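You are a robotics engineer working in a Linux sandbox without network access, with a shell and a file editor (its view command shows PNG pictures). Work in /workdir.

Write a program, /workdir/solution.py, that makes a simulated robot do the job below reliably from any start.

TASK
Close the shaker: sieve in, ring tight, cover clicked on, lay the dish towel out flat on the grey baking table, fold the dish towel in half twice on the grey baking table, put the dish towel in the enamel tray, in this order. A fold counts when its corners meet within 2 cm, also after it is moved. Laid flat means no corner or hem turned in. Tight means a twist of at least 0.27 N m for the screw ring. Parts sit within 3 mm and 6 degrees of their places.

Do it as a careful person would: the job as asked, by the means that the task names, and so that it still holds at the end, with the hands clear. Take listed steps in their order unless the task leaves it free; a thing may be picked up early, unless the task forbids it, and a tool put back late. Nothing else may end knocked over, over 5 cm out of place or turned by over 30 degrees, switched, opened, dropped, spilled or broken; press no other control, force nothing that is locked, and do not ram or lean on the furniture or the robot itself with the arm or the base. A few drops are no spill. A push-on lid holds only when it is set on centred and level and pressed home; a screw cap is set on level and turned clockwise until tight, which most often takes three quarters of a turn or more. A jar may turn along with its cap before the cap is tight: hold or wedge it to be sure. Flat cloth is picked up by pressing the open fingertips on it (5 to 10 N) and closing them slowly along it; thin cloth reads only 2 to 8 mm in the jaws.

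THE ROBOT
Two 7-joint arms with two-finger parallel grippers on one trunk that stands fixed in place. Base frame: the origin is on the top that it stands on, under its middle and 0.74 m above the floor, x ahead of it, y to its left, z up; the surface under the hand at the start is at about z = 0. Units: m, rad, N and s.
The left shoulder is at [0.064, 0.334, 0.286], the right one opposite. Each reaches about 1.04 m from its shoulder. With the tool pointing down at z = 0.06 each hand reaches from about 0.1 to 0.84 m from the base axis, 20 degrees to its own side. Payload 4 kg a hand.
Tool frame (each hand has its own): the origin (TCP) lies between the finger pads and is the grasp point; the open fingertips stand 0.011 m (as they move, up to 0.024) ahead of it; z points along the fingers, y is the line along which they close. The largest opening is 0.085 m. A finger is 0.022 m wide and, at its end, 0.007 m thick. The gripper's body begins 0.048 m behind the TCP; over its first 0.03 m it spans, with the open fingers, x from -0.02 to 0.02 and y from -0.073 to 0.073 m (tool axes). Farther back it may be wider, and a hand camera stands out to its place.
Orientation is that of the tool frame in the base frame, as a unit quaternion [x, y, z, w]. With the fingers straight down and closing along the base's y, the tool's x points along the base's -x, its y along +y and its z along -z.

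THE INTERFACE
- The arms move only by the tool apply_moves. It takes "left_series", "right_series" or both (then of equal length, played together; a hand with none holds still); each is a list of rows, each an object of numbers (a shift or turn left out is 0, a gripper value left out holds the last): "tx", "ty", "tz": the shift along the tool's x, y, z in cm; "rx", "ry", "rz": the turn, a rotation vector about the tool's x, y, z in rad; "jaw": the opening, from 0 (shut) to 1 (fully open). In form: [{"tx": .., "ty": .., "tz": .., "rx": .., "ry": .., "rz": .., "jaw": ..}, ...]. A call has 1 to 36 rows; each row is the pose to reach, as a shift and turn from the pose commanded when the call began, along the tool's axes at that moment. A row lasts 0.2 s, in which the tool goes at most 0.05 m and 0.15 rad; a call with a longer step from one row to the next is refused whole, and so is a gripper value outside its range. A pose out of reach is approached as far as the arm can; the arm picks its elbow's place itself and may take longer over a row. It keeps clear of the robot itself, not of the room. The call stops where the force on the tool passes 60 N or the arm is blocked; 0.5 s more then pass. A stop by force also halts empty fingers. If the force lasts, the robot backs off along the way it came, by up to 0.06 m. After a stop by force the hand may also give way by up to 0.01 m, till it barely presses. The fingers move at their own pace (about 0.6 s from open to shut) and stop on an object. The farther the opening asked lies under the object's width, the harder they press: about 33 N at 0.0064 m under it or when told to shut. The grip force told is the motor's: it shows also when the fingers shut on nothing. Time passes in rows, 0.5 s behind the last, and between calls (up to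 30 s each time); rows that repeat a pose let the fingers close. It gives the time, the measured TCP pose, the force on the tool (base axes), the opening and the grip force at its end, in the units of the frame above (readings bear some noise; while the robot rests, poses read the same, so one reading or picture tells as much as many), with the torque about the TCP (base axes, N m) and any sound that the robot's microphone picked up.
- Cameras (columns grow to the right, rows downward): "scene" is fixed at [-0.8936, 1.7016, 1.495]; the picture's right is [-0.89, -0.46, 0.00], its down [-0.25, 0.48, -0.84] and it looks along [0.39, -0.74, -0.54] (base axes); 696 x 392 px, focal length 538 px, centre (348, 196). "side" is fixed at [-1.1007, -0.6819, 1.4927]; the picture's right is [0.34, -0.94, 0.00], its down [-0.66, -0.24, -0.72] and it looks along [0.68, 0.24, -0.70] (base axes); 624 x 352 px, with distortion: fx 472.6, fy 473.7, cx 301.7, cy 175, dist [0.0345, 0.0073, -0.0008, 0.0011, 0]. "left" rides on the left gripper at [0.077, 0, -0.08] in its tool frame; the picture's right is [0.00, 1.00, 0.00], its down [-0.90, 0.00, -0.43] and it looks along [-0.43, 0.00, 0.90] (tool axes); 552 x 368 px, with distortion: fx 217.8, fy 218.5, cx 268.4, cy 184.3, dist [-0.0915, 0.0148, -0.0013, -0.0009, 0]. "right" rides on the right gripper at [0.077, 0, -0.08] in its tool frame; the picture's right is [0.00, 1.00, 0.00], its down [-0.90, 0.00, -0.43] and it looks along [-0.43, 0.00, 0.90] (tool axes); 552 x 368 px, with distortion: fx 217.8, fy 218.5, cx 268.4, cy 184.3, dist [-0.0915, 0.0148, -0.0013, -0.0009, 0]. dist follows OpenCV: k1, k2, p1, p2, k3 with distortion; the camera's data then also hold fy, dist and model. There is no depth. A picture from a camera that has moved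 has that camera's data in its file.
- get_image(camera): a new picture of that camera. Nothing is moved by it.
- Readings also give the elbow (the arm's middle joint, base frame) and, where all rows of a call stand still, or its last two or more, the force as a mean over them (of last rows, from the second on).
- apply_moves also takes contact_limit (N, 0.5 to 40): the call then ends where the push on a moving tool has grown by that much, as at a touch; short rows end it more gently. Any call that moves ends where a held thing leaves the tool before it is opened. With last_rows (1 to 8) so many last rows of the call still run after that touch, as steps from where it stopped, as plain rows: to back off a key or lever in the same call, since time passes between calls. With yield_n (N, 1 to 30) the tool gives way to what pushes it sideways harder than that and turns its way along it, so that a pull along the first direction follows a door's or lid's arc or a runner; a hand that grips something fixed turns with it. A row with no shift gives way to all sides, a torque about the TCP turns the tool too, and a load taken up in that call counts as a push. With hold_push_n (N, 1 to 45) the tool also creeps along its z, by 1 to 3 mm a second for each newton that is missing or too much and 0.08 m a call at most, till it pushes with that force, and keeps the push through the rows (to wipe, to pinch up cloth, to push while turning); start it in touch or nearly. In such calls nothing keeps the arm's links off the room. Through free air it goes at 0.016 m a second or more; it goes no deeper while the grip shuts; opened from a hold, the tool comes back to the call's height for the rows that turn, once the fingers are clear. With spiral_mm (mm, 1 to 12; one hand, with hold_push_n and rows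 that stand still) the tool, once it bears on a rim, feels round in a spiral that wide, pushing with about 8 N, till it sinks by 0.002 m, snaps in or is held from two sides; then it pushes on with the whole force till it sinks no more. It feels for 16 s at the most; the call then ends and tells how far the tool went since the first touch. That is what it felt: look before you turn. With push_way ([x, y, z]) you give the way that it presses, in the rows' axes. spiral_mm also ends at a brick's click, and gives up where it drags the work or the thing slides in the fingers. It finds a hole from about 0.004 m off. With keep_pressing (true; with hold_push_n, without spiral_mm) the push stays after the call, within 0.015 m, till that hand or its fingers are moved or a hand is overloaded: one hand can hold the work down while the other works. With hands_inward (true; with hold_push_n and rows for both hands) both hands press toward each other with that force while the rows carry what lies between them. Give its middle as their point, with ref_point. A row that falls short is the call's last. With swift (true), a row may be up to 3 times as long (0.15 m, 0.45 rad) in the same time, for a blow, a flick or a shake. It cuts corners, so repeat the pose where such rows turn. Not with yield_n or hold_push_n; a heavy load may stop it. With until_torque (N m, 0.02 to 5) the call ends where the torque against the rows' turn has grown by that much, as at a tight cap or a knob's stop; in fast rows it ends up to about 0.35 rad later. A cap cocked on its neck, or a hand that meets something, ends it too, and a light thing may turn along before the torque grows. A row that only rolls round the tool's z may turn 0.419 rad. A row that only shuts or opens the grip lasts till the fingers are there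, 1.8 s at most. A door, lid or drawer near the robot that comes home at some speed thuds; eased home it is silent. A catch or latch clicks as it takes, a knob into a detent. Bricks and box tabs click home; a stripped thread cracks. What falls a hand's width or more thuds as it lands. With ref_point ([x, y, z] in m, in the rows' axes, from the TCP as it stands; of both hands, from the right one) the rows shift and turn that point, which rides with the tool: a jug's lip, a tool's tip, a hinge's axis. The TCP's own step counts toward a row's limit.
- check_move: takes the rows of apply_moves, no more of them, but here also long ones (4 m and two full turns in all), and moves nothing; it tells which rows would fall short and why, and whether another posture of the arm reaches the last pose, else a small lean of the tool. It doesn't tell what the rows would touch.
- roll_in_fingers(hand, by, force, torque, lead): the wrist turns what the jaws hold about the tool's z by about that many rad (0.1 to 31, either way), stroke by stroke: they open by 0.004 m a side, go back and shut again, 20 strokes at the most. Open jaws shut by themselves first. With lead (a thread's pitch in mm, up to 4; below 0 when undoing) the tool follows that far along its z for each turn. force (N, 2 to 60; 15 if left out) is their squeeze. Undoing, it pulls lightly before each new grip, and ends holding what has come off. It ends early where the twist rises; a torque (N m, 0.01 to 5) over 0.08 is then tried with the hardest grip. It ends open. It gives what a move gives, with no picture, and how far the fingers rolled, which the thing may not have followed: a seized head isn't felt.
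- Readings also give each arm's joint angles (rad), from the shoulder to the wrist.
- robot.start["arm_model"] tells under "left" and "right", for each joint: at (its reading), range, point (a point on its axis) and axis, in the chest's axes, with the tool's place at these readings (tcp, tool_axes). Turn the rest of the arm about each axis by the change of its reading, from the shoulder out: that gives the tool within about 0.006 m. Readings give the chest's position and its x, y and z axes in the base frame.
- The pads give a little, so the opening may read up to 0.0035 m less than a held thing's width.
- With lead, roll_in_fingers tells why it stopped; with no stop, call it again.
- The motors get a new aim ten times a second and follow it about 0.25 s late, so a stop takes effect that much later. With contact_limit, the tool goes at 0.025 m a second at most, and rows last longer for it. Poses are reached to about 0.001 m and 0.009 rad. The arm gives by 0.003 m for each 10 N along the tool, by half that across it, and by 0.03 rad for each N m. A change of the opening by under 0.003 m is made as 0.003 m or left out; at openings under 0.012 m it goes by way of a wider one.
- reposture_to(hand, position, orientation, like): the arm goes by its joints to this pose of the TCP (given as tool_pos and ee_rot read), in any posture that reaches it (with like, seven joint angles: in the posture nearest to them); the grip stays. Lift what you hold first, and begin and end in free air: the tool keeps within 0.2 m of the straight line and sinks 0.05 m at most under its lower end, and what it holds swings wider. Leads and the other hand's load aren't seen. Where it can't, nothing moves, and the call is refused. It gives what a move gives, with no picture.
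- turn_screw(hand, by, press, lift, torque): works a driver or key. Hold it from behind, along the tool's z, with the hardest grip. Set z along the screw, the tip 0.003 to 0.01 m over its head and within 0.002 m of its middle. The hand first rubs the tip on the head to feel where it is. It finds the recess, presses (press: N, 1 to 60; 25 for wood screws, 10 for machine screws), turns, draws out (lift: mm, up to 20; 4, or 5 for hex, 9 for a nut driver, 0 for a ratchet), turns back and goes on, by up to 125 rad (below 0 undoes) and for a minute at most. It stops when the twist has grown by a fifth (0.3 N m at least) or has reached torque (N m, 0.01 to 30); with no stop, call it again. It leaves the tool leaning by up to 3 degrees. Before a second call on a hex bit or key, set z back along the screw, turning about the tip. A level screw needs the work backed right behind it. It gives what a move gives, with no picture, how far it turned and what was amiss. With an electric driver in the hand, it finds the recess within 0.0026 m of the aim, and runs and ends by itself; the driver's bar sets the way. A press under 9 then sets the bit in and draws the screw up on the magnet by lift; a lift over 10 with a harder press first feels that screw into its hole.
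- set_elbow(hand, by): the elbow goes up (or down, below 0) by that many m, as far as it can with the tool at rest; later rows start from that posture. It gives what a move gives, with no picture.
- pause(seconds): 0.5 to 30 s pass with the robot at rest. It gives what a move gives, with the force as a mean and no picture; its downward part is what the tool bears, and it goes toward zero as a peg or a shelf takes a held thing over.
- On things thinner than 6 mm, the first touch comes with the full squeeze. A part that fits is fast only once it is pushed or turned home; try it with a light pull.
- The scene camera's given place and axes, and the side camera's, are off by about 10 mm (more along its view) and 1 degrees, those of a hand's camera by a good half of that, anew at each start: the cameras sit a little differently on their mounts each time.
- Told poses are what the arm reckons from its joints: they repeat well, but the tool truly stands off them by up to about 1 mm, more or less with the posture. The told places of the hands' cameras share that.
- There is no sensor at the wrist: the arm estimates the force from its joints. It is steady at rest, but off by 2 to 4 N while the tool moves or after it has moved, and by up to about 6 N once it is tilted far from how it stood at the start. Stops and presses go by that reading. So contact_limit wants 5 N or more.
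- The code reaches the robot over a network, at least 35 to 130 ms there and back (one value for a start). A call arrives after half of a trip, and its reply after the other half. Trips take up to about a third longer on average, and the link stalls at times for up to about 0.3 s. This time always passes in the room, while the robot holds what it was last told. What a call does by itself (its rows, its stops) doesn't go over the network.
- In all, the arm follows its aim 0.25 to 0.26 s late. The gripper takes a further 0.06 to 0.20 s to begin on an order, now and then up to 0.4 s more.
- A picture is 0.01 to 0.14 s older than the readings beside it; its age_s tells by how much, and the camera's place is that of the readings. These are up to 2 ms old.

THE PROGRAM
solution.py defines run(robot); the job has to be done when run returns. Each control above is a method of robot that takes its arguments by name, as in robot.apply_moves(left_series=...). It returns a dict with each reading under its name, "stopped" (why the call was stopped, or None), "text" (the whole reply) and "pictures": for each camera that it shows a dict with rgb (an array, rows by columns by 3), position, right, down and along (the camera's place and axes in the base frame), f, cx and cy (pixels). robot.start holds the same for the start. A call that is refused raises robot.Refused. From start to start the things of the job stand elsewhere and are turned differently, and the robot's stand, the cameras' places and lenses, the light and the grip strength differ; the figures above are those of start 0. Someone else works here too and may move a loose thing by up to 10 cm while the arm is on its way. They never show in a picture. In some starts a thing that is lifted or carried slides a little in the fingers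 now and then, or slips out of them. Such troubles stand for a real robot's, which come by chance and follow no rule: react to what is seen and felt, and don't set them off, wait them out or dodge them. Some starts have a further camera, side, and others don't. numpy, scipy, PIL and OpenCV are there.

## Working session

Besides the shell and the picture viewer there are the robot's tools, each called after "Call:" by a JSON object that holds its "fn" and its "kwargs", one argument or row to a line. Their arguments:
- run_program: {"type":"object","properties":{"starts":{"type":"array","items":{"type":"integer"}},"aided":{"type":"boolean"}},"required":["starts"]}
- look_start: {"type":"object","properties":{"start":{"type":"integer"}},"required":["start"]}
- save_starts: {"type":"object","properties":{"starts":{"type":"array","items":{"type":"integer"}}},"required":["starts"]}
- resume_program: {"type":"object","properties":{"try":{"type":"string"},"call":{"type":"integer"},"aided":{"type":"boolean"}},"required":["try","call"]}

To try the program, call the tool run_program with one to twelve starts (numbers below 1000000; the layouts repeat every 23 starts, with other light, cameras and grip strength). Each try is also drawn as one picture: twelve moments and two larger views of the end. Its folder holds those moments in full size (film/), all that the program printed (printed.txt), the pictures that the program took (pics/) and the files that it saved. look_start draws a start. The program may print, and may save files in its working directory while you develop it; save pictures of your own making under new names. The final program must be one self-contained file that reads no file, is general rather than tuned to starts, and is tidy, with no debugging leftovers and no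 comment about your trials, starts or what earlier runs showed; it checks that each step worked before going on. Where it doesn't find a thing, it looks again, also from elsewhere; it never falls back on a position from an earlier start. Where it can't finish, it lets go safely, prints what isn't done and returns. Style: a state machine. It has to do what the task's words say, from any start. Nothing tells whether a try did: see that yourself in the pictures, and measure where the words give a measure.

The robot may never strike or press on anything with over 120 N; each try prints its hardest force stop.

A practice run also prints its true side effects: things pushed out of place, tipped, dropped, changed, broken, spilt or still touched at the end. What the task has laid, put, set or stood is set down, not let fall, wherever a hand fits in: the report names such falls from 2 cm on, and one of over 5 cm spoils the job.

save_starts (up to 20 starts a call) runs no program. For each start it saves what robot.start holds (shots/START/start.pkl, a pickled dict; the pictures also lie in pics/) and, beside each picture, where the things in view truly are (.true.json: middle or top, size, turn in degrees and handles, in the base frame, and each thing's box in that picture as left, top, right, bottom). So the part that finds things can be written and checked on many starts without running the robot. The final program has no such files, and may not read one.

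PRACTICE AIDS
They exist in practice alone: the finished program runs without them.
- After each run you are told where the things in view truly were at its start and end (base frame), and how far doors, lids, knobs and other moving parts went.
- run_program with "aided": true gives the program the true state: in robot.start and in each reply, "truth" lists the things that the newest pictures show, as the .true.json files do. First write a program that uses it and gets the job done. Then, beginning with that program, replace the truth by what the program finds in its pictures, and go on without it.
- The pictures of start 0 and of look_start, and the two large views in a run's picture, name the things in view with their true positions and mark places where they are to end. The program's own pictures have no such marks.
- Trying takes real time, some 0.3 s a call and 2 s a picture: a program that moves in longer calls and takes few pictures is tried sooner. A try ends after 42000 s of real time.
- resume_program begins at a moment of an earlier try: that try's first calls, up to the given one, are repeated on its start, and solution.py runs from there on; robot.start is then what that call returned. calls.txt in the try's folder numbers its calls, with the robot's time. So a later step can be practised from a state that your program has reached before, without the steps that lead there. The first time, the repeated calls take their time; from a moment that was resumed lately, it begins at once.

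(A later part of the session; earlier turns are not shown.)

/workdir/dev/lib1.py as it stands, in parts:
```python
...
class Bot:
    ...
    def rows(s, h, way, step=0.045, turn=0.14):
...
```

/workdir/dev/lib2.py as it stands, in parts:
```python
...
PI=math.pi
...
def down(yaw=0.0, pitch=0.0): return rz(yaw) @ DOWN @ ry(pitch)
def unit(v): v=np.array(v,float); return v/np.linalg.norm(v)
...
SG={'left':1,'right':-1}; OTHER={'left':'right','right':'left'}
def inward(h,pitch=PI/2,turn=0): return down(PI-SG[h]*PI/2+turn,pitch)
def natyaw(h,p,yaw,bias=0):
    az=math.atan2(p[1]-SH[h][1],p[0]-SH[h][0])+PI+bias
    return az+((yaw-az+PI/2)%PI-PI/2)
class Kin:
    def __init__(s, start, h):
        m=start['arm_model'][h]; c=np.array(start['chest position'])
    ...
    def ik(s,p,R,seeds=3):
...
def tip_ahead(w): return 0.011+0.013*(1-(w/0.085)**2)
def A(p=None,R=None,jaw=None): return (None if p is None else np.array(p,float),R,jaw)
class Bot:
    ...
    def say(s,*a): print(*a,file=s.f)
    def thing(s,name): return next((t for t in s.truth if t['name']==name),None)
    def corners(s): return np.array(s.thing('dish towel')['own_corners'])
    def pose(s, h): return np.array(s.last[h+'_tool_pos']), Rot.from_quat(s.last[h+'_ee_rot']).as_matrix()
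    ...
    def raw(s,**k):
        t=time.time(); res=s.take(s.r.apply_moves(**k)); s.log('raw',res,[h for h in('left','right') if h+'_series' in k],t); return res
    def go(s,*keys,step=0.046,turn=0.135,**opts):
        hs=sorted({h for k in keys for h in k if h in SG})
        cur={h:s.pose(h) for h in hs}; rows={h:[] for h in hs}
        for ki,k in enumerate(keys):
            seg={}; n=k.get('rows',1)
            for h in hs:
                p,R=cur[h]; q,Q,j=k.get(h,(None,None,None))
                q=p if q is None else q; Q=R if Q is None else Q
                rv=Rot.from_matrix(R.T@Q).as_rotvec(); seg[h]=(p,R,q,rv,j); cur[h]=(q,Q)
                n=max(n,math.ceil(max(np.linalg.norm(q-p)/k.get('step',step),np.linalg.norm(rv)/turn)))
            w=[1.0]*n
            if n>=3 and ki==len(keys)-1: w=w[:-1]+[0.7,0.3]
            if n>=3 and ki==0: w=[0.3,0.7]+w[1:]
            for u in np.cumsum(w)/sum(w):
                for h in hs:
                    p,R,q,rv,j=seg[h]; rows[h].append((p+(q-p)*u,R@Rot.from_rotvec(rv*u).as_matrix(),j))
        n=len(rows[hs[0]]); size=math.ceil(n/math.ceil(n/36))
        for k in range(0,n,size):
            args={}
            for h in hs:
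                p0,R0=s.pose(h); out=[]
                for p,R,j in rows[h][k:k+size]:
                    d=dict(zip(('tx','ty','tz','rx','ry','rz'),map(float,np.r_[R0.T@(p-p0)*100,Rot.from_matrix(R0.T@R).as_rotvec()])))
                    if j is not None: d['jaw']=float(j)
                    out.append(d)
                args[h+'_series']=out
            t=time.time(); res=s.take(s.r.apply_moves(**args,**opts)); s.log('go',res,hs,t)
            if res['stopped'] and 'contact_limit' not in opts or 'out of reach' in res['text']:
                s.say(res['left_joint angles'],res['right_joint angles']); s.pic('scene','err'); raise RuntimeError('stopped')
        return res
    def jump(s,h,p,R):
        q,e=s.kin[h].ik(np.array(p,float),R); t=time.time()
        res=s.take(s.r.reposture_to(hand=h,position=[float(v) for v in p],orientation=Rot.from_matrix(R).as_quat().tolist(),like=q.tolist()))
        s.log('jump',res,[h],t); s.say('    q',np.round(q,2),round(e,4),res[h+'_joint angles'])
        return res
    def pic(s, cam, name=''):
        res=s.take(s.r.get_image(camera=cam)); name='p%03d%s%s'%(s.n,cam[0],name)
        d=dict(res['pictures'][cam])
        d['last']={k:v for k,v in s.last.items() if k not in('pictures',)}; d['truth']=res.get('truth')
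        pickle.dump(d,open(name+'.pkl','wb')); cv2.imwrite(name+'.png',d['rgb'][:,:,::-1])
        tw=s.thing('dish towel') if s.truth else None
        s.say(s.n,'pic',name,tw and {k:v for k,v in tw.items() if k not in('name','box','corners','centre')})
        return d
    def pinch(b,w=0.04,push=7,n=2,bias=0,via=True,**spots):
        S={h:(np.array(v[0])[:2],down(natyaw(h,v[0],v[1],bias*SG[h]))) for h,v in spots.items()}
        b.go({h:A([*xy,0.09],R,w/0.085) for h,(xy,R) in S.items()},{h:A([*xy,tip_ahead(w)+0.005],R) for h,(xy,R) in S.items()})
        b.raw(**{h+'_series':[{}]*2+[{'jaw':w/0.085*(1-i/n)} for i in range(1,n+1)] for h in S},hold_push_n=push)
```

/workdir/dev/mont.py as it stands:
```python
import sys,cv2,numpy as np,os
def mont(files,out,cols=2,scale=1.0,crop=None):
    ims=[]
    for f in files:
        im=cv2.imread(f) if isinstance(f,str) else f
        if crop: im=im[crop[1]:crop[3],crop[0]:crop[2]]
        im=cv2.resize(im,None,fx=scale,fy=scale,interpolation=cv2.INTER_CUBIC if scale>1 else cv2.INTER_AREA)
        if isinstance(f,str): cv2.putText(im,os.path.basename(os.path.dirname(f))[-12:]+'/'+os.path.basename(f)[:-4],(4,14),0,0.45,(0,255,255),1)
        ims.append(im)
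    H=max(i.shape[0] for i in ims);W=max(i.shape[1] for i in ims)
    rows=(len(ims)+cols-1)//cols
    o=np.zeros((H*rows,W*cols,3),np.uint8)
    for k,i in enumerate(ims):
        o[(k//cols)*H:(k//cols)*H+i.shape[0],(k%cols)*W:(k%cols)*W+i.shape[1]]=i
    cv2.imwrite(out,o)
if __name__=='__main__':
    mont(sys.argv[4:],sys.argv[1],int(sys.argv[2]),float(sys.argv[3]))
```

View /workdir/v/m.png

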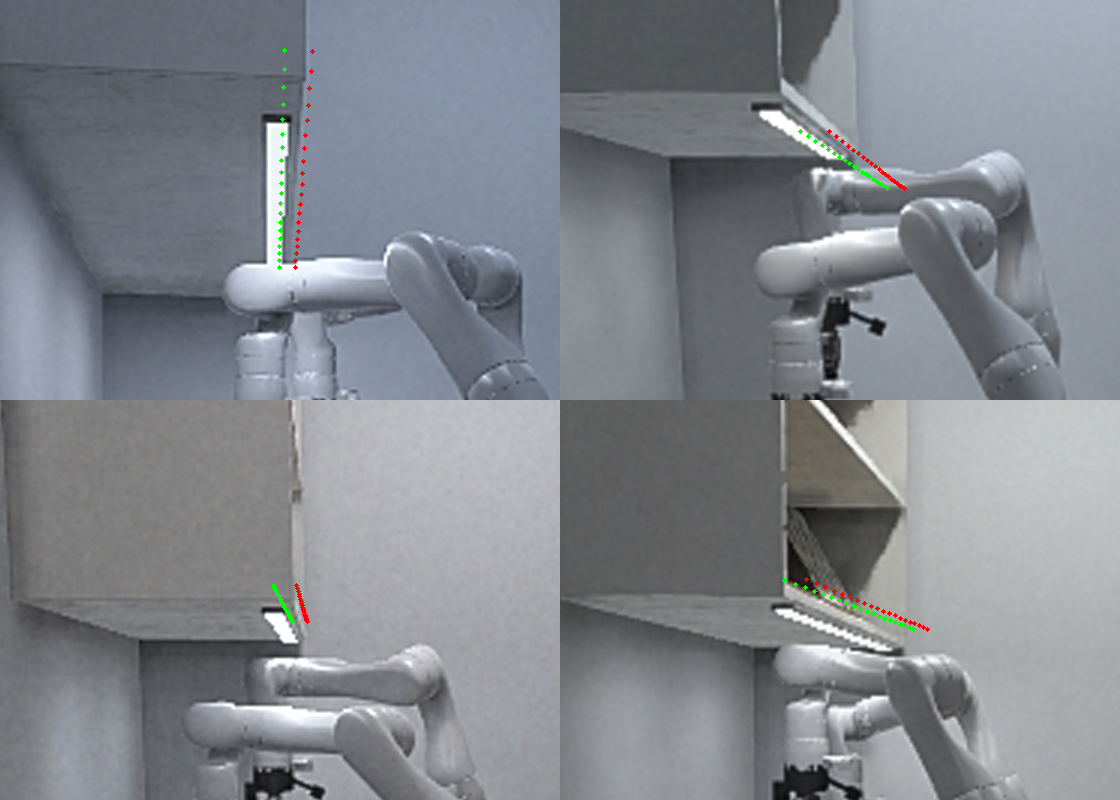

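```bash
cd /workdir; python3 - <<'E'
import re
s=open('dev/lib2.py').read()
s=s.replace("def inward(h,pitch=PI/2,turn=0): return down(PI-SG[h]*PI/2+turn,pitch)",
"""def inward(h,pitch=PI/2,turn=0):
    "fingers toward the other arm, camera beneath; turn>0 points them toward +x"
    return down(PI+SG[h]*(PI/2+turn),-pitch)
def clearance(p,R):
    pts=[(p-R[:,2]*0.31,0.06),(p-R[:,2]*0.2,0.05),(p-R[:,2]*0.1,0.045),(p+R@[0.077,0,-0.08],0.025),(p+R@[0.06,0,-0.17],0.04),(p+R@[0,0.06,-0.06],0.015),(p+R@[0,-0.06,-0.06],0.015)]
    return min(min(np.hypot(max(0,0.405-c[0]),max(0,0.745-c[2])),0.73-c[0],c[2],c[1]+0.925)-r for c,r in pts)""")
s=s.replace("        n=len(rows[hs[0]]); size","        for h in hs:\n            for p,R,j in rows[h]:\n                if clearance(p,R)<0.01: raise RuntimeError('clearance %s %s %.3f'%(h,p,clearance(p,R)))\n        n=len(rows[hs[0]]); size")
open('dev/lib2.py','w').write(s)
E
cat > dev/t1.py <<'E'
exec(open('dev/lib2.py').read())
st=pickle.load(open('shots/0/start.pkl','rb')); K={h:Kin(st,h) for h in SG}
def t(n,p,R,h='left'):
    q,e=K[h].ik(np.array(p,float),R); print(n,p,np.round(q,2),'err %.3f clr %.3f'%(e,clearance(np.array(p,float),R)))
h='left'
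for pitch in (1.2,1.57,1.75):
  for turn in (0,0.3,0.6): t(f'hang {pitch} {turn}',[0.31,0.06,0.76],inward(h,pitch,turn))
for z in (0.18,0.3,0.45):
  for turn in (-0.2,0,0.3):
    t(f'look {turn}',[0.36,0.16,z],inward(h,1.57,turn)); t(f'grab {turn}',[0.31,-0.06,z],inward(h,1.7,turn))
for p in ([0.42,0.12,0.36],[0.5,0.27,0.36],[0.34,0.25,0.03],[0.64,0.25,0.03],[0.34,-0.25,0.03],[0.6,-0.25,0.03],[0.3,-0.25,0.25]):
  for pitch in (0,0.6): t(f'mid {pitch}',p,inward(h,pitch))
E
python3 dev/t1.py
```

```text
hang 1.2 0 [0.31, 0.06, 0.76] [-0.07 -0.04  0.    1.06 -1.29  1.83 -2.07] err 0.000 clr 0.020
hang 1.2 0.3 [0.31, 0.06, 0.76] [-0.   -0.23  0.02  1.21 -1.11  1.57 -2.22] err 0.000 clr 0.039
hang 1.2 0.6 [0.31, 0.06, 0.76] [ 0.39 -0.38  0.02  1.28 -0.6   1.18 -2.64] err 0.000 clr 0.062
hang 1.57 0 [0.31, 0.06, 0.76] [-0.15 -0.13  0.01  1.52 -1.6   1.73 -1.76] err 0.000 clr 0.020
hang 1.57 0.3 [0.31, 0.06, 0.76] [-0.1  -0.35  0.04  1.67 -1.52  1.41 -1.83] err 0.000 clr 0.040
hang 1.57 0.6 [0.31, 0.06, 0.76] [ 0.55 -0.55  0.09  1.74 -0.95  0.63 -2.24] err 0.000 clr 0.064
hang 1.75 0 [0.31, 0.06, 0.76] [-0.13 -0.15  0.01  1.71 -1.75  1.71 -1.6 ] err 0.000 clr 0.020
hang 1.75 0.3 [0.31, 0.06, 0.76] [-0.08 -0.37  0.03  1.86 -1.73  1.37 -1.62] err 0.000 clr 0.040
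hang 1.75 0.6 [0.31, 0.06, 0.76] [ 0.52 -0.58  0.08  1.94 -1.52  0.52 -1.69] err 0.000 clr 0.064
look -0.2 [0.36, 0.16, 0.18] [-0.37  1.05 -0.01  2.03 -1.01  1.59 -0.06] err 0.000 clr 0.078
grab -0.2 [0.31, -0.06, 0.18] [ 0.26  1.18 -0.01  2.17 -1.61  1.7   0.21] err 0.000 clr 0.059
look 0 [0.36, 0.16, 0.18] [-0.45  1.06 -0.01  2.2  -1.13  1.51  0.1 ] err 0.000 clr 0.078
grab 0 [0.31, -0.06, 0.18] [ 0.31  1.24 -0.01  2.35 -1.8   1.81  0.43] err 0.000 clr 0.059
look 0.3 [0.36, 0.16, 0.18] [-0.55  1.14  0.    2.46 -1.35  1.46  0.45] err 0.000 clr 0.078
grab 0.3 [0.31, -0.06, 0.18] [-0.48  2.15 -1.11  2.48 -2.44  0.76  1.71] err 0.011 clr 0.059
look -0.2 [0.36, 0.16, 0.3] [-0.36  0.74 -0.    2.07 -1.04  1.74 -0.29] err 0.000 clr 0.198
grab -0.2 [0.31, -0.06, 0.3] [ 0.27  0.82 -0.01  2.27 -1.65  1.69 -0.05] err 0.000 clr 0.179
look 0 [0.36, 0.16, 0.3] [-0.44  0.7  -0.    2.25 -1.14  1.65 -0.18] err 0.000 clr 0.198
grab 0 [0.31, -0.06, 0.3] [ 0.32  0.83  0.    2.46 -1.87  1.74  0.14] err 0.000 clr 0.179
look 0.3 [0.36, 0.16, 0.3] [-1.34  1.33 -1.36  2.48 -1.07  0.36 -0.46] err 0.005 clr 0.198
grab 0.3 [0.31, -0.06, 0.3] [-0.38  1.87 -1.55  2.48 -2.95  0.7   1.74] err 0.049 clr 0.179
look -0.2 [0.36, 0.16, 0.45] [-0.36  0.4  -0.    1.96 -1.15  1.95 -0.7 ] err 0.000 clr 0.235
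grab -0.2 [0.31, -0.06, 0.45] [ 0.27  0.38 -0.01  2.2  -1.7   1.64 -0.56] err 0.000 clr 0.272
look 0 [0.36, 0.16, 0.45] [-0.44  0.3  -0.    2.13 -1.23  1.85 -0.66] err 0.000 clr 0.238
grab 0 [0.31, -0.06, 0.45] [ 0.32  0.29 -0.    2.38 -1.91  1.54 -0.45] err 0.000 clr 0.277
look 0.3 [0.36, 0.16, 0.45] [-0.55  0.13  0.    2.37 -1.37  1.72 -0.62] err 0.000 clr 0.259
grab 0.3 [0.31, -0.06, 0.45] [-0.58  0.6  -1.5   2.48 -2.64  0.88  0.27] err 0.021 clr 0.287
mid 0 [0.42, 0.12, 0.36] [ 0.53  0.25  0.01  1.4  -0.    1.49 -2.09] err 0.000 clr 0.015
mid 0.6 [0.42, 0.12, 0.36] [ 0.09  0.14 -0.    1.71 -0.63  1.29 -1.49] err 0.000 clr 0.069
mid 0 [0.5, 0.27, 0.36] [ 0.14  0.31  0.    1.31 -0.    1.52 -1.7 ] err 0.000 clr 0.015
mid 0.6 [0.5, 0.27, 0.36] [-0.26  0.36 -0.    1.42 -0.58  1.54 -1.24] err 0.000 clr 0.069
mid 0 [0.34, 0.25, 0.03] [ 0.3   0.55  0.03  2.36 -0.07  0.23 -1.77] err 0.000 clr 0.075
mid 0.6 [0.34, 0.25, 0.03] [-0.34  0.73 -0.02  2.36 -1.17  0.61 -0.08] err 0.000 clr 0.028
mid 0 [0.64, 0.25, 0.03] [ 0.14  0.94  0.01  1.31 -0.01  0.9  -1.7 ] err 0.000 clr 0.015
mid 0.6 [0.64, 0.25, 0.03] [-0.17  1.03 -0.02  1.31 -0.68  1.03 -0.98] err 0.000 clr 0.015
mid 0 [0.34, -0.25, 0.03] [ 1.13  1.06  0.01  1.01 -0.01  1.07 -2.68] err 0.000 clr 0.075
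mid 0.6 [0.34, -0.25, 0.03] [ 0.94  0.89 -0.04  1.7  -1.41  0.31 -1.2 ] err 0.000 clr 0.028
mid 0 [0.6, -0.25, 0.03] [ 0.87  1.48  1.52  0.08 -1.51  1.56 -2.36] err 0.041 clr 0.055
mid 0.6 [0.6, -0.25, 0.03] [ 0.63  1.22 -0.02  0.83 -0.64  0.82 -1.83] err 0.000 clr 0.028
mid 0 [0.3, -0.25, 0.25] [ 1.18  0.84  0.01  0.76 -0.01  1.55 -2.74] err 0.000 clr 0.153
mid 0.6 [0.3, -0.25, 0.25] [ 1.03  0.48 -0.    1.59 -0.53  0.6  -2.23] err 0.000 clr 0.201
```

```bash
cd /workdir; cat dev/lib2.py > solution.py; cat >> solution.py <<'E'
X=0.31; ZH=0.76
def hang(h): return A([X,SG[h]*0.06,ZH],inward(h,1.5,0.3))
def look(h): return A([0.36,SG[h]*0.17,0.24],inward(h))
def lowest(b,h):
    s=SG[h]
    b.pic(h,'far')
    oc=b.corners(); c=oc[np.argmin(oc[:,2])]
    b.go({h:A([c[0]+0.09,c[1]+s*0.10,c[2]+0.06],inward(h,1.57,-0.3))}); b.pic(h,'side')
    R=inward(h,1.65,-0.2)
    b.go({h:A(c+[0,0,0.018]-R[:,2]*0.07,R)}); b.pic(h,'near')
    oc=b.corners(); c=oc[np.argmin(oc[:,2])]
    b.go({h:A(c+[0,0,0.016]-R[:,2]*0.004),'step':0.025},{h:A(jaw=0)})
    b.pic(h,'got')
    return np.linalg.norm(b.pose('left')[0]-b.pose('right')[0])
def run(robot):
    b=Bot(robot)
    oc=b.corners(); m=np.array(b.thing('dish towel')['centre'])
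    c=oc[0]; d=unit((m-c)[:2]); g=c[:2]+d*0.015
    b.jump('left',[0.42,0.3,0.3],inward('left',0.5))
    b.jump('right',[0.40,-0.25,0.25],down(PI-0.5,0))
    b.pic('right','heap')
    b.pinch(w=0.04,bias=0.8,right=(g,math.atan2(d[1],d[0])))
    b.go({'right':A([*g,0.15],jaw=0)},{'right':A([0.35,-0.15,0.42],inward('right',1.0)),'left':look('left')},{'right':hang('right')})
    up,lo='right','left'
    for k in range(3):
        L=lowest(b,lo); b.say('length',L); s=SG[lo]
        if L>0.555 or k==2: break
        b.go({lo:A([0.40,s*0.10,0.33],inward(lo,0.7)),up:A([0.40,-s*0.14,0.36],inward(up,0.9))},{up:A(jaw=1)},{lo:A([0.35,s*0.1,0.48],inward(lo,1.1)),up:A([0.38,-s*0.25,0.28],inward(up,1.3))},{lo:hang(lo),up:look(up)})
        up,lo=lo,up
    s=SG[lo]
    b.go({lo:A([0.40,s*0.12,0.28],inward(lo,1.1)),up:A([0.36,-s*0.22,0.55],inward(up,1.3))},{h:A([0.5,SG[h]*(L/2-0.005),0.36],inward(h,0.7)) for h in SG})
    b.pic('left','diag');b.pic('right','diag');b.pic('side','diag')
    b.go({h:A([0.62,SG[h]*(L/2-0.005),0.30]) for h in SG},{h:A([0.55,SG[h]*(L/2-0.005),0.2]) for h in SG},{h:A([0.36,SG[h]*(L/2-0.005),0.05],inward(h,0.3)) for h in SG})
    b.pic('left','laid');b.pic('right','laid');b.pic('side','laid')
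E
```

```text
(no output)
```

Call:
{"fn": "run_program", "kwargs": {
  "starts": [0,2],
  "aided": true
}}

```text
start 0: the program ran to its end; ended at 71 s after 37 calls; force stops 0; side effects: dish towel is still touched; picture: runs/007_start0/film.png
truly, at the start (base frame, m): sieve top middle [0.218, 0.227, 0.022], turned -108.0 degrees; screw ring middle [0.04, 0.197, 0.02], turned 28.0 degrees; dust cover middle [0.08, 0.115, 0.019], turned -90.0 degrees; dish towel middle [0.241, -0.214, 0.027], its own corners [[0.339, -0.291, 0.001], [0.203, -0.223, 0.001], [0.115, -0.237, 0.003], [0.339, -0.244, 0.043]], 16% lying open; grey baking table top [0.33, -0.23, 0.0], turned 90.0 degrees; towel tray top [0.156, -0.574, 0.004], turned -103.0 degrees; enamel tray middle [0.156, -0.574, 0.014], turned -103.0 degrees
truly, at the end (base frame, m): sieve top middle [0.218, 0.227, 0.022], turned -108.0 degrees; screw ring middle [0.04, 0.197, 0.02], turned 28.0 degrees; dust cover middle [0.08, 0.115, 0.019], turned -90.0 degrees; dish towel middle [0.437, 0.002, 0.008], its own corners [[0.36, -0.272, 0.045], [0.621, 0.086, 0.001], [0.358, 0.265, 0.044], [0.604, -0.081, 0.002]], 54% lying open; grey baking table top [0.33, -0.23, 0.0], turned 90.0 degrees; towel tray top [0.156, -0.574, 0.004], turned -103.0 degrees; shaker can middle [0.195, 0.125, 0.055], turned -90.0 degrees; small drying board middle [0.135, 0.16, 0.006], turned -90.0 degrees; enamel tray middle [0.156, -0.574, 0.014], turned -103.0 degrees

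start 2: the program ran to its end; ended at 78 s after 37 calls; force stops 0; side effects: dish towel is still touched; picture: runs/007_start2/film.png
truly, at the start (base frame, m): sieve top middle [0.165, 0.235, 0.022], turned -178.0 degrees; screw ring middle [0.239, 0.202, 0.02], turned -97.0 degrees; dust cover middle [0.033, 0.177, 0.019], turned 113.0 degrees; dish towel middle [0.242, -0.225, 0.029], its own corners [[0.319, -0.31, 0.001], [0.211, -0.21, 0.001], [0.09, -0.17, 0.001], [0.323, -0.282, 0.038]], 16% lying open; grey baking table top [0.33, -0.23, 0.0], turned 90.0 degrees; towel tray top [0.171, -0.57, 0.004], turned -112.0 degrees; enamel tray middle [0.171, -0.57, 0.014], turned -112.0 degrees; shaker can middle [0.195, 0.125, 0.055], turned -90.0 degrees
truly, at the end (base frame, m): sieve top middle [0.165, 0.235, 0.022], turned -178.0 degrees; screw ring middle [0.239, 0.202, 0.02], turned -97.0 degrees; dust cover middle [0.033, 0.177, 0.019], turned 113.0 degrees; dish towel middle [0.439, 0.0, 0.009], its own corners [[0.555, -0.142, 0.001], [0.361, 0.26, 0.044], [0.653, 0.131, 0.001], [0.359, -0.248, 0.012]], 56% lying open; grey baking table top [0.33, -0.23, 0.0], turned 90.0 degrees; towel tray top [0.171, -0.57, 0.004], turned -112.0 degrees; shaker can middle [0.195, 0.125, 0.055], turned -90.0 degrees; small drying board middle [0.135, 0.16, 0.006], turned -90.0 degrees; enamel tray middle [0.171, -0.57, 0.014], turned -112.0 degrees
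```

```bash
cd /workdir; cut -c1-220 runs/007_start0/log.txt;  cut -c1-220 runs/007_start2/log.txt | grep -v " go "; python3 dev/mont.py v/m.png 6 0.6 runs/007_start{0,2}/p*.png
```

```text
1 jump t=11.0(40) l [0.42, 0.3, 0.3] F[0.2, 1.1, -0.5] w0.0851 g0
    q [-0.32  0.22 -0.    1.76 -0.48  1.36 -1.1 ] 0.0 [-0.297, 0.215, 0.024, 1.765, -0.485, 1.356, -1.094]
2 jump t=16.9(22) r [0.4, -0.25, 0.25] F[-0.1, 1.1, 0.6] w0.0851 g0
    q [ 0.23  0.16  0.    1.87 -0.    1.1  -0.73] 0.0 [0.237, 0.161, 0.01, 1.878, 0.0, 1.101, -0.728]
3 pic p003rheap {'top_z': 0.088, 'own_corners': [[0.339, -0.291, 0.001], [0.203, -0.223, 0.001], [0.115, -0.237, 0.003], [0.339, -0.244, 0.043]], 'lies_open': 0.16}
4 go t=18.9(11) r [0.326, -0.282, 0.026] F[0.3, -0.2, 0.4] w0.0403 g0
5 raw t=25.4(83) r [0.328, -0.281, 0.026] F[-0.3, 1.4, 6.5] w0.0032 g7
6 go t=30.6(41) l [0.36, 0.171, 0.241] F[-0.7, 2.2, -2.6] w0.0851 g0 r [0.308, -0.058, 0.756] F[-3.7, 2.1, 1.2] w0.0029 g6
7 pic p007lfar {'top_z': 0.778, 'own_corners': [[0.312, -0.04, 0.742], [0.333, 0.049, 0.327], [0.342, 0.024, 0.209], [0.264, -0.058, 0.473]], 'lies_open': 0.07}
8 go t=32.4(13) l [0.431, 0.123, 0.269] F[-0.9, 0.9, -2.6] w0.0851 g0
9 pic p009lside {'top_z': 0.778, 'own_corners': [[0.312, -0.04, 0.742], [0.318, 0.045, 0.326], [0.316, 0.018, 0.208], [0.263, -0.065, 0.474]], 'lies_open': 0.07}
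10 go t=34.0(11) l [0.356, 0.092, 0.221] F[0.5, 1.1, -2.3] w0.0851 g0
11 pic p011lnear {'top_z': 0.778, 'own_corners': [[0.312, -0.04, 0.742], [0.319, 0.048, 0.326], [0.319, 0.022, 0.209], [0.265, -0.064, 0.473]], 'lies_open': 0.07}
12 go t=37.0(23) l [0.32, 0.026, 0.224] F[-1.4, 1.8, -2.9] w0.0016 g33
13 pic p013lgot {'top_z': 0.778, 'own_corners': [[0.312, -0.04, 0.742], [0.321, 0.047, 0.326], [0.318, 0.02, 0.209], [0.264, -0.064, 0.473]], 'lies_open': 0.07}
length 0.5384516319967839
14 go t=43.2(74) l [0.31, 0.061, 0.761] F[-0.1, 1.3, -2.9] w0.0016 g32 r [0.357, -0.17, 0.24] F[-3.1, 2.1, 1.6] w0.0851 g0
15 pic p015rfar {'top_z': 0.787, 'own_corners': [[0.314, 0.028, 0.233], [0.393, 0.049, 0.496], [0.311, 0.058, 0.744], [0.364, 0.022, 0.36]], 'lies_open': 0.07}
16 go t=45.6(22) r [0.404, -0.073, 0.293] F[-2.7, 2.6, 0.6] w0.0851 g0
17 pic p017rside {'top_z': 0.787, 'own_corners': [[0.311, 0.044, 0.233], [0.394, 0.056, 0.496], [0.311, 0.059, 0.744], [0.361, 0.031, 0.359]], 'lies_open': 0.07}
18 go t=47.2(14) r [0.327, -0.04, 0.246] F[-2.2, 2.4, 0.3] w0.0851 g0
19 pic p019rnear {'top_z': 0.787, 'own_corners': [[0.31, 0.058, 0.234], [0.394, 0.05, 0.496], [0.311, 0.059, 0.744], [0.359, 0.038, 0.359]], 'lies_open': 0.07}
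20 go t=51.2(40) r [0.311, 0.055, 0.25] F[-1.6, 2.3, -0.2] w0.0016 g33
21 pic p021rgot {'top_z': 0.787, 'own_corners': [[0.311, 0.054, 0.231], [0.393, 0.054, 0.496], [0.311, 0.059, 0.744], [0.36, 0.038, 0.359]], 'lies_open': 0.07}
length 0.5103367025797771
22 go t=57.2(54) l [0.362, 0.17, 0.24] F[-0.1, 1.0, -2.3] w0.0851 g0 r [0.309, -0.062, 0.76] F[-2.9, 2.9, -0.3] w0.0016 g32
23 pic p023lfar {'top_z': 0.79, 'own_corners': [[0.307, -0.065, 0.74], [0.196, 0.003, 0.345], [0.321, 0.034, 0.236], [0.261, -0.015, 0.504]], 'lies_open': 0.09}
24 go t=58.9(13) l [0.41, 0.134, 0.297] F[-0.3, 1.4, -2.4] w0.0851 g0
25 pic p025lside {'top_z': 0.789, 'own_corners': [[0.308, -0.065, 0.739], [0.239, -0.043, 0.337], [0.33, 0.011, 0.234], [0.263, -0.009, 0.503]], 'lies_open': 0.08}
26 go t=60.5(15) l [0.335, 0.104, 0.248] F[0.2, 1.5, -2.5] w0.0851 g0
27 pic p027lnear {'top_z': 0.789, 'own_corners': [[0.308, -0.065, 0.739], [0.244, -0.045, 0.336], [0.327, 0.004, 0.234], [0.262, -0.008, 0.503]], 'lies_open': 0.07}
28 go t=63.3(29) l [0.327, 0.007, 0.25] F[0.0, 1.3, -3.0] w0.0016 g33
29 pic p029lgot {'top_z': 0.789, 'own_corners': [[0.308, -0.065, 0.739], [0.24, -0.04, 0.337], [0.326, 0.003, 0.235], [0.261, -0.005, 0.503]], 'lies_open': 0.08}
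length 0.514499883381911
30 go t=67.1(37) l [0.501, 0.252, 0.36] F[-1.4, -0.5, -2.0] w0.0016 g32 r [0.5, -0.253, 0.361] F[-3.3, 1.5, -0.9] w0.0016 g33
31 pic p031ldiag {'top_z': 0.38, 'own_corners': [[0.5, -0.27, 0.35], [0.473, 0.089, 0.088], [0.501, 0.262, 0.348], [0.493, -0.08, 0.098]], 'lies_open': 0.23}
32 pic p032rdiag {'top_z': 0.38, 'own_corners': [[0.5, -0.27, 0.35], [0.468, 0.09, 0.089], [0.501, 0.262, 0.348], [0.491, -0.079, 0.098]], 'lies_open': 0.23}
33 pic p033sdiag {'top_z': 0.38, 'own_corners': [[0.5, -0.27, 0.35], [0.475, 0.091, 0.087], [0.501, 0.262, 0.348], [0.493, -0.079, 0.098]], 'lies_open': 0.23}
34 go t=70.7(37) l [0.358, 0.252, 0.051] F[-0.9, -0.8, 0.7] w0.0016 g32 r [0.36, -0.253, 0.049] F[-0.9, 1.0, -0.9] w0.0016 g32
35 pic p035llaid {'top_z': 0.067, 'own_corners': [[0.36, -0.272, 0.045], [0.621, 0.086, 0.001], [0.358, 0.265, 0.044], [0.604, -0.081, 0.002]], 'lies_open': 0.54}
36 pic p036rlaid {'top_z': 0.067, 'own_corners': [[0.36, -0.272, 0.045], [0.621, 0.086, 0.001], [0.358, 0.265, 0.044], [0.604, -0.081, 0.002]], 'lies_open': 0.54}
37 pic p037slaid {'top_z': 0.067, 'own_corners': [[0.36, -0.272, 0.045], [0.621, 0.086, 0.001], [0.358, 0.265, 0.044], [0.604, -0.081, 0.002]], 'lies_open': 0.54}
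1 jump t=11.0(27) l [0.42, 0.3, 0.301] F[-1.5, -0.1, 0.3] w0.0850 g0
    q [-0.32  0.22 -0.    1.76 -0.48  1.36 -1.1 ] 0.0 [-0.279, 0.213, 0.052, 1.768, -0.494, 1.363, -1.086]
2 jump t=20.8(37) r [0.4, -0.25, 0.251] F[-0.8, 0.7, -0.1] w0.0850 g0
    q [ 0.23  0.16  0.    1.87 -0.    1.1  -0.73] 0.0 [0.232, 0.166, 0.003, 1.869, 0.002, 1.112, -0.726]
3 pic p003rheap {'top_z': 0.081, 'own_corners': [[0.319, -0.31, 0.001], [0.211, -0.21, 0.001], [0.09, -0.17, 0.001], [0.323, -0.282, 0.038]], 'lies_open': 0.16}
5 raw t=29.6(76) r [0.311, -0.297, 0.026] F[1.7, 1.5, 7.1] w0.0039 g13
7 pic p007lfar {'top_z': 0.8, 'own_corners': [[0.305, -0.03, 0.639], [0.356, -0.03, 0.297], [0.313, -0.095, 0.332], [0.317, -0.039, 0.769]], 'lies_open': 0.08}
9 pic p009lside {'top_z': 0.8, 'own_corners': [[0.306, -0.03, 0.639], [0.361, -0.035, 0.297], [0.33, -0.091, 0.332], [0.317, -0.039, 0.768]], 'lies_open': 0.08}
11 pic p011lnear {'top_z': 0.8, 'own_corners': [[0.306, -0.031, 0.639], [0.36, -0.043, 0.297], [0.32, -0.1, 0.333], [0.317, -0.039, 0.768]], 'lies_open': 0.08}
13 pic p013lgot {'top_z': 0.797, 'own_corners': [[0.307, -0.035, 0.639], [0.361, -0.037, 0.297], [0.303, -0.13, 0.339], [0.317, -0.039, 0.768]], 'lies_open': 0.09}
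length 0.4471510483047088
15 pic p015rfar {'top_z': 0.78, 'own_corners': [[0.298, 0.072, 0.328], [0.31, 0.064, 0.746], [0.379, -0.016, 0.482], [0.304, 0.054, 0.234]], 'lies_open': 0.1}
17 pic p017rside {'top_z': 0.78, 'own_corners': [[0.314, 0.103, 0.332], [0.31, 0.064, 0.746], [0.397, -0.02, 0.487], [0.319, 0.057, 0.232]], 'lies_open': 0.11}
19 pic p019rnear {'top_z': 0.78, 'own_corners': [[0.319, 0.095, 0.331], [0.31, 0.064, 0.746], [0.385, -0.03, 0.486], [0.313, 0.055, 0.232]], 'lies_open': 0.1}
21 pic p021rgot {'top_z': 0.78, 'own_corners': [[0.297, 0.102, 0.331], [0.31, 0.064, 0.746], [0.384, -0.026, 0.485], [0.307, 0.086, 0.233]], 'lies_open': 0.11}
length 0.5133872417581099
23 pic p023lfar {'top_z': 0.787, 'own_corners': [[0.227, -0.082, 0.53], [0.333, 0.029, 0.263], [0.321, -0.01, 0.364], [0.319, -0.027, 0.742]], 'lies_open': 0.12}
25 pic p025lside {'top_z': 0.788, 'own_corners': [[0.226, -0.077, 0.529], [0.317, 0.042, 0.26], [0.288, -0.053, 0.36], [0.319, -0.027, 0.742]], 'lies_open': 0.13}
27 pic p027lnear {'top_z': 0.788, 'own_corners': [[0.228, -0.071, 0.529], [0.321, 0.04, 0.259], [0.299, -0.045, 0.358], [0.319, -0.027, 0.742]], 'lies_open': 0.13}
29 pic p029lgot {'top_z': 0.788, 'own_corners': [[0.224, -0.075, 0.53], [0.321, 0.042, 0.257], [0.292, -0.037, 0.36], [0.319, -0.027, 0.742]], 'lies_open': 0.12}
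length 0.4969670009165599
31 pic p031ldiag {'top_z': 0.383, 'own_corners': [[0.476, -0.133, 0.129], [0.5, 0.257, 0.348], [0.533, 0.134, 0.065], [0.501, -0.233, 0.323]], 'lies_open': 0.26}
32 pic p032rdiag {'top_z': 0.383, 'own_corners': [[0.476, -0.134, 0.129], [0.5, 0.257, 0.348], [0.525, 0.133, 0.065], [0.501, -0.233, 0.323]], 'lies_open': 0.25}
33 pic p033sdiag {'top_z': 0.383, 'own_corners': [[0.474, -0.134, 0.129], [0.5, 0.257, 0.349], [0.519, 0.133, 0.065], [0.501, -0.233, 0.323]], 'lies_open': 0.25}
35 pic p035llaid {'top_z': 0.069, 'own_corners': [[0.555, -0.142, 0.001], [0.361, 0.26, 0.044], [0.653, 0.131, 0.001], [0.359, -0.248, 0.012]], 'lies_open': 0.56}
36 pic p036rlaid {'top_z': 0.069, 'own_corners': [[0.555, -0.142, 0.001], [0.361, 0.26, 0.044], [0.653, 0.131, 0.001], [0.359, -0.248, 0.012]], 'lies_open': 0.56}
37 pic p037slaid {'top_z': 0.069, 'own_corners': [[0.555, -0.142, 0.001], [0.361, 0.26, 0.044], [0.653, 0.131, 0.001], [0.359, -0.248, 0.012]], 'lies_open': 0.56}
```

View /workdir/v/m.png

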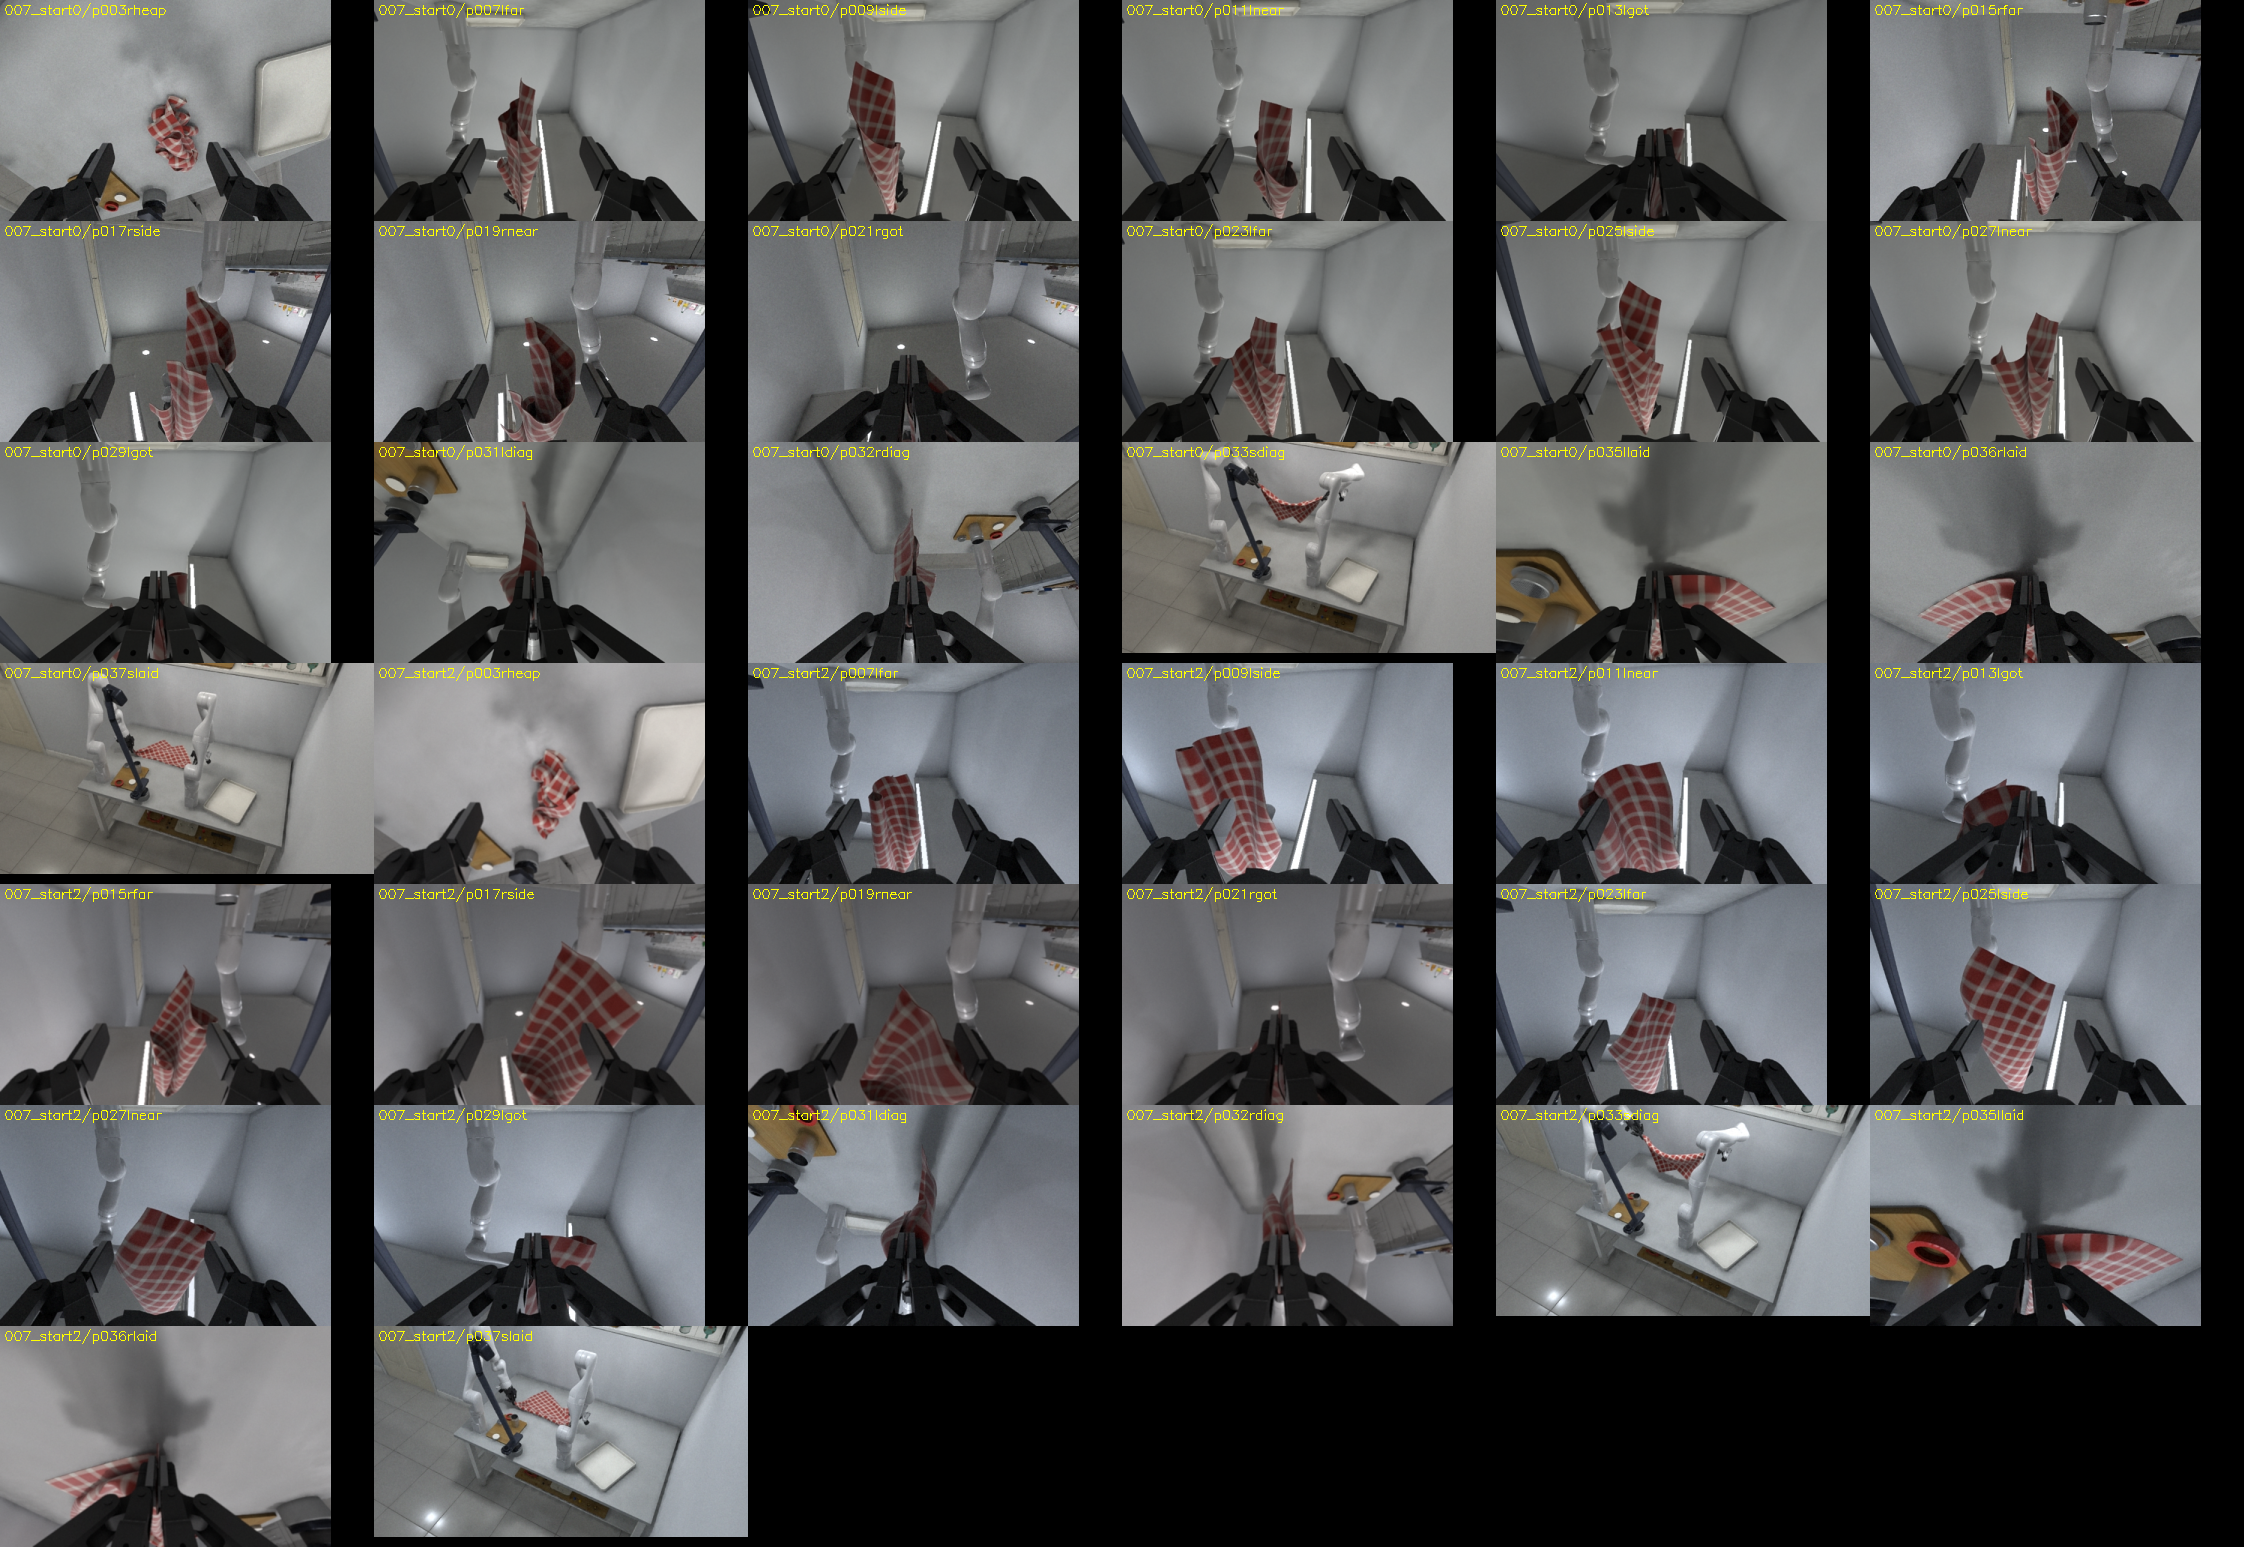

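```bash
cd /workdir; cat dev/lib2.py > solution.py; cat >> solution.py <<'E'
def run(robot):
    b=Bot(robot); b.pic('scene')
    b.go({'right':A(jaw=0.6)},{'right':A([0.38,-0.3,0.14])},{'right':A([0.50,-0.16,0.25],inward('right',0.0))})
    b.pic('right','top')
    oc=b.corners(); B=oc[3][:2]; e=unit(oc[2][:2]-B); n=np.array([-e[1],e[0]])
    if n@(oc[0][:2]-B)<0: n=-n
    g=B+e*0.012+n*0.006; R=down(math.atan2(e[1],e[0])); w=0.04
    b.go({'right':A([*g,0.08],R,w/0.085)}); b.pic('right','above')
    b.go({'right':A([*g,tip_ahead(w)+0.004])})
    b.raw(right_series=[{}]*3+[{'jaw':0.3}],hold_push_n=7); b.pic('right','half')
    b.raw(right_series=[{'jaw':0.15}],hold_push_n=7); b.pic('right','more')
    b.raw(right_series=[{'jaw':0.0}],hold_push_n=7); b.pic('right','shut')
    b.go({'right':A([*g,0.07],jaw=0)}); b.pic('right','up')
    S=0.21; y0=-0.05
    b.go({'right':A([0.55,-0.15,0.2]),'left':A([0.45,0.2,0.2])},{h:A([0.55,y0+SG[h]*S,0.40],inward(h,0.6)) for h in SG})
    b.pic('left','hang'); b.pic('right','hang');b.pic('side','hang')
    b.go({h:A([0.65,y0+SG[h]*S,0.34]) for h in SG},{h:A([0.56,y0+SG[h]*S,0.22]) for h in SG},{h:A([0.36,y0+SG[h]*S,0.06],inward(h,0.1)) for h in SG},{h:A([0.32,y0+SG[h]*S,0.035],inward(h,0.0)) for h in SG})
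    b.pic('left','laid'); b.pic('right','laid')
    b.go({h:A(jaw=0.4) for h in SG},{h:A([0.31,y0+SG[h]*(S+0.01),0.08]) for h in SG})
    b.pic('left','free'); b.pic('right','free')
    b.go({'left':A([0.42,0.35,0.25],jaw=1),'right':A([0.48,-0.12,0.3],down(PI/2,0.44),1)})
    b.pic('right','top')
E
```

```text
(no output)
```

Call:
{"fn": "resume_program", "kwargs": {
  "try": "runs/007_start0",
  "call": 37,
  "aided": true
}}

```text
start 0: the program crashed; ended at 91 s after 18 calls; force stops 0; side effects: dish towel is still touched; picture: runs/008_start0/film.png
truly, at the start (base frame, m): sieve top middle [0.218, 0.227, 0.022], turned -108.0 degrees; screw ring middle [0.04, 0.197, 0.02], turned 28.0 degrees; dust cover middle [0.08, 0.115, 0.019], turned -90.0 degrees; dish towel middle [0.241, -0.214, 0.027], its own corners [[0.339, -0.291, 0.001], [0.203, -0.223, 0.001], [0.115, -0.237, 0.003], [0.339, -0.244, 0.043]], 16% lying open; grey baking table top [0.33, -0.23, 0.0], turned 90.0 degrees; towel tray top [0.156, -0.574, 0.004], turned -103.0 degrees; enamel tray middle [0.156, -0.574, 0.014], turned -103.0 degrees
truly, at the end (base frame, m): sieve top middle [0.218, 0.227, 0.022], turned -108.0 degrees; screw ring middle [0.04, 0.197, 0.02], turned 28.0 degrees; dust cover middle [0.08, 0.115, 0.019], turned -90.0 degrees; dish towel middle [0.545, -0.05, 0.237], its own corners [[0.531, -0.279, 0.065], [0.545, 0.174, 0.103], [0.551, 0.171, 0.388], [0.551, -0.255, 0.372]], 16% lying open; grey baking table top [0.33, -0.23, 0.0], turned 90.0 degrees; towel tray top [0.156, -0.574, 0.004], turned -103.0 degrees
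Traceback (most recent call last):
  File "solution.py", line 139, in run
    b.go({h:A([0.65,y0+SG[h]*S,0.34]) for h in SG},{h:A([0.56,y0+SG[h]*S,0.22]) for h in SG},{h:A([0.36,y0+SG[h]*S,0.06],inward(h,0.1)) for h in SG},{h:A([0.32,y0+SG[h]*S,0.035],inward(h,0.0)) for h in SG})
    ~~~~^^^^^^^^^^^^^^^^^^^^^^^^^^^^^^^^^^^^^^^^^^^^^^^^^^^^^^^^^^^^^^^^^^^^^^^^^^^^^^^^^^^^^^^^^^^^^^^^^^^^^^^^^^^^^^^^^^^^^^^^^^^^^^^^^^^^^^^^^^^^^^^^^^^^^^^^^^^^^^^^^^^^^^^^^^^^^^^^^^^^^^^^^^^^^^^^^^^^^^
  File "solution.py", line 91, in go
    if clearance(p,R)<0.01: raise RuntimeError('clearance %s %s %.3f'%(h,p,clearance(p,R)))
                            ^^^^^^^^^^^^^^^^^^^^^^^^^^^^^^^^^^^^^^^^^^^^^^^^^^^^^^^^^^^^^^^
RuntimeError: clearance left [0.65 0.16 0.34] 0.005
```

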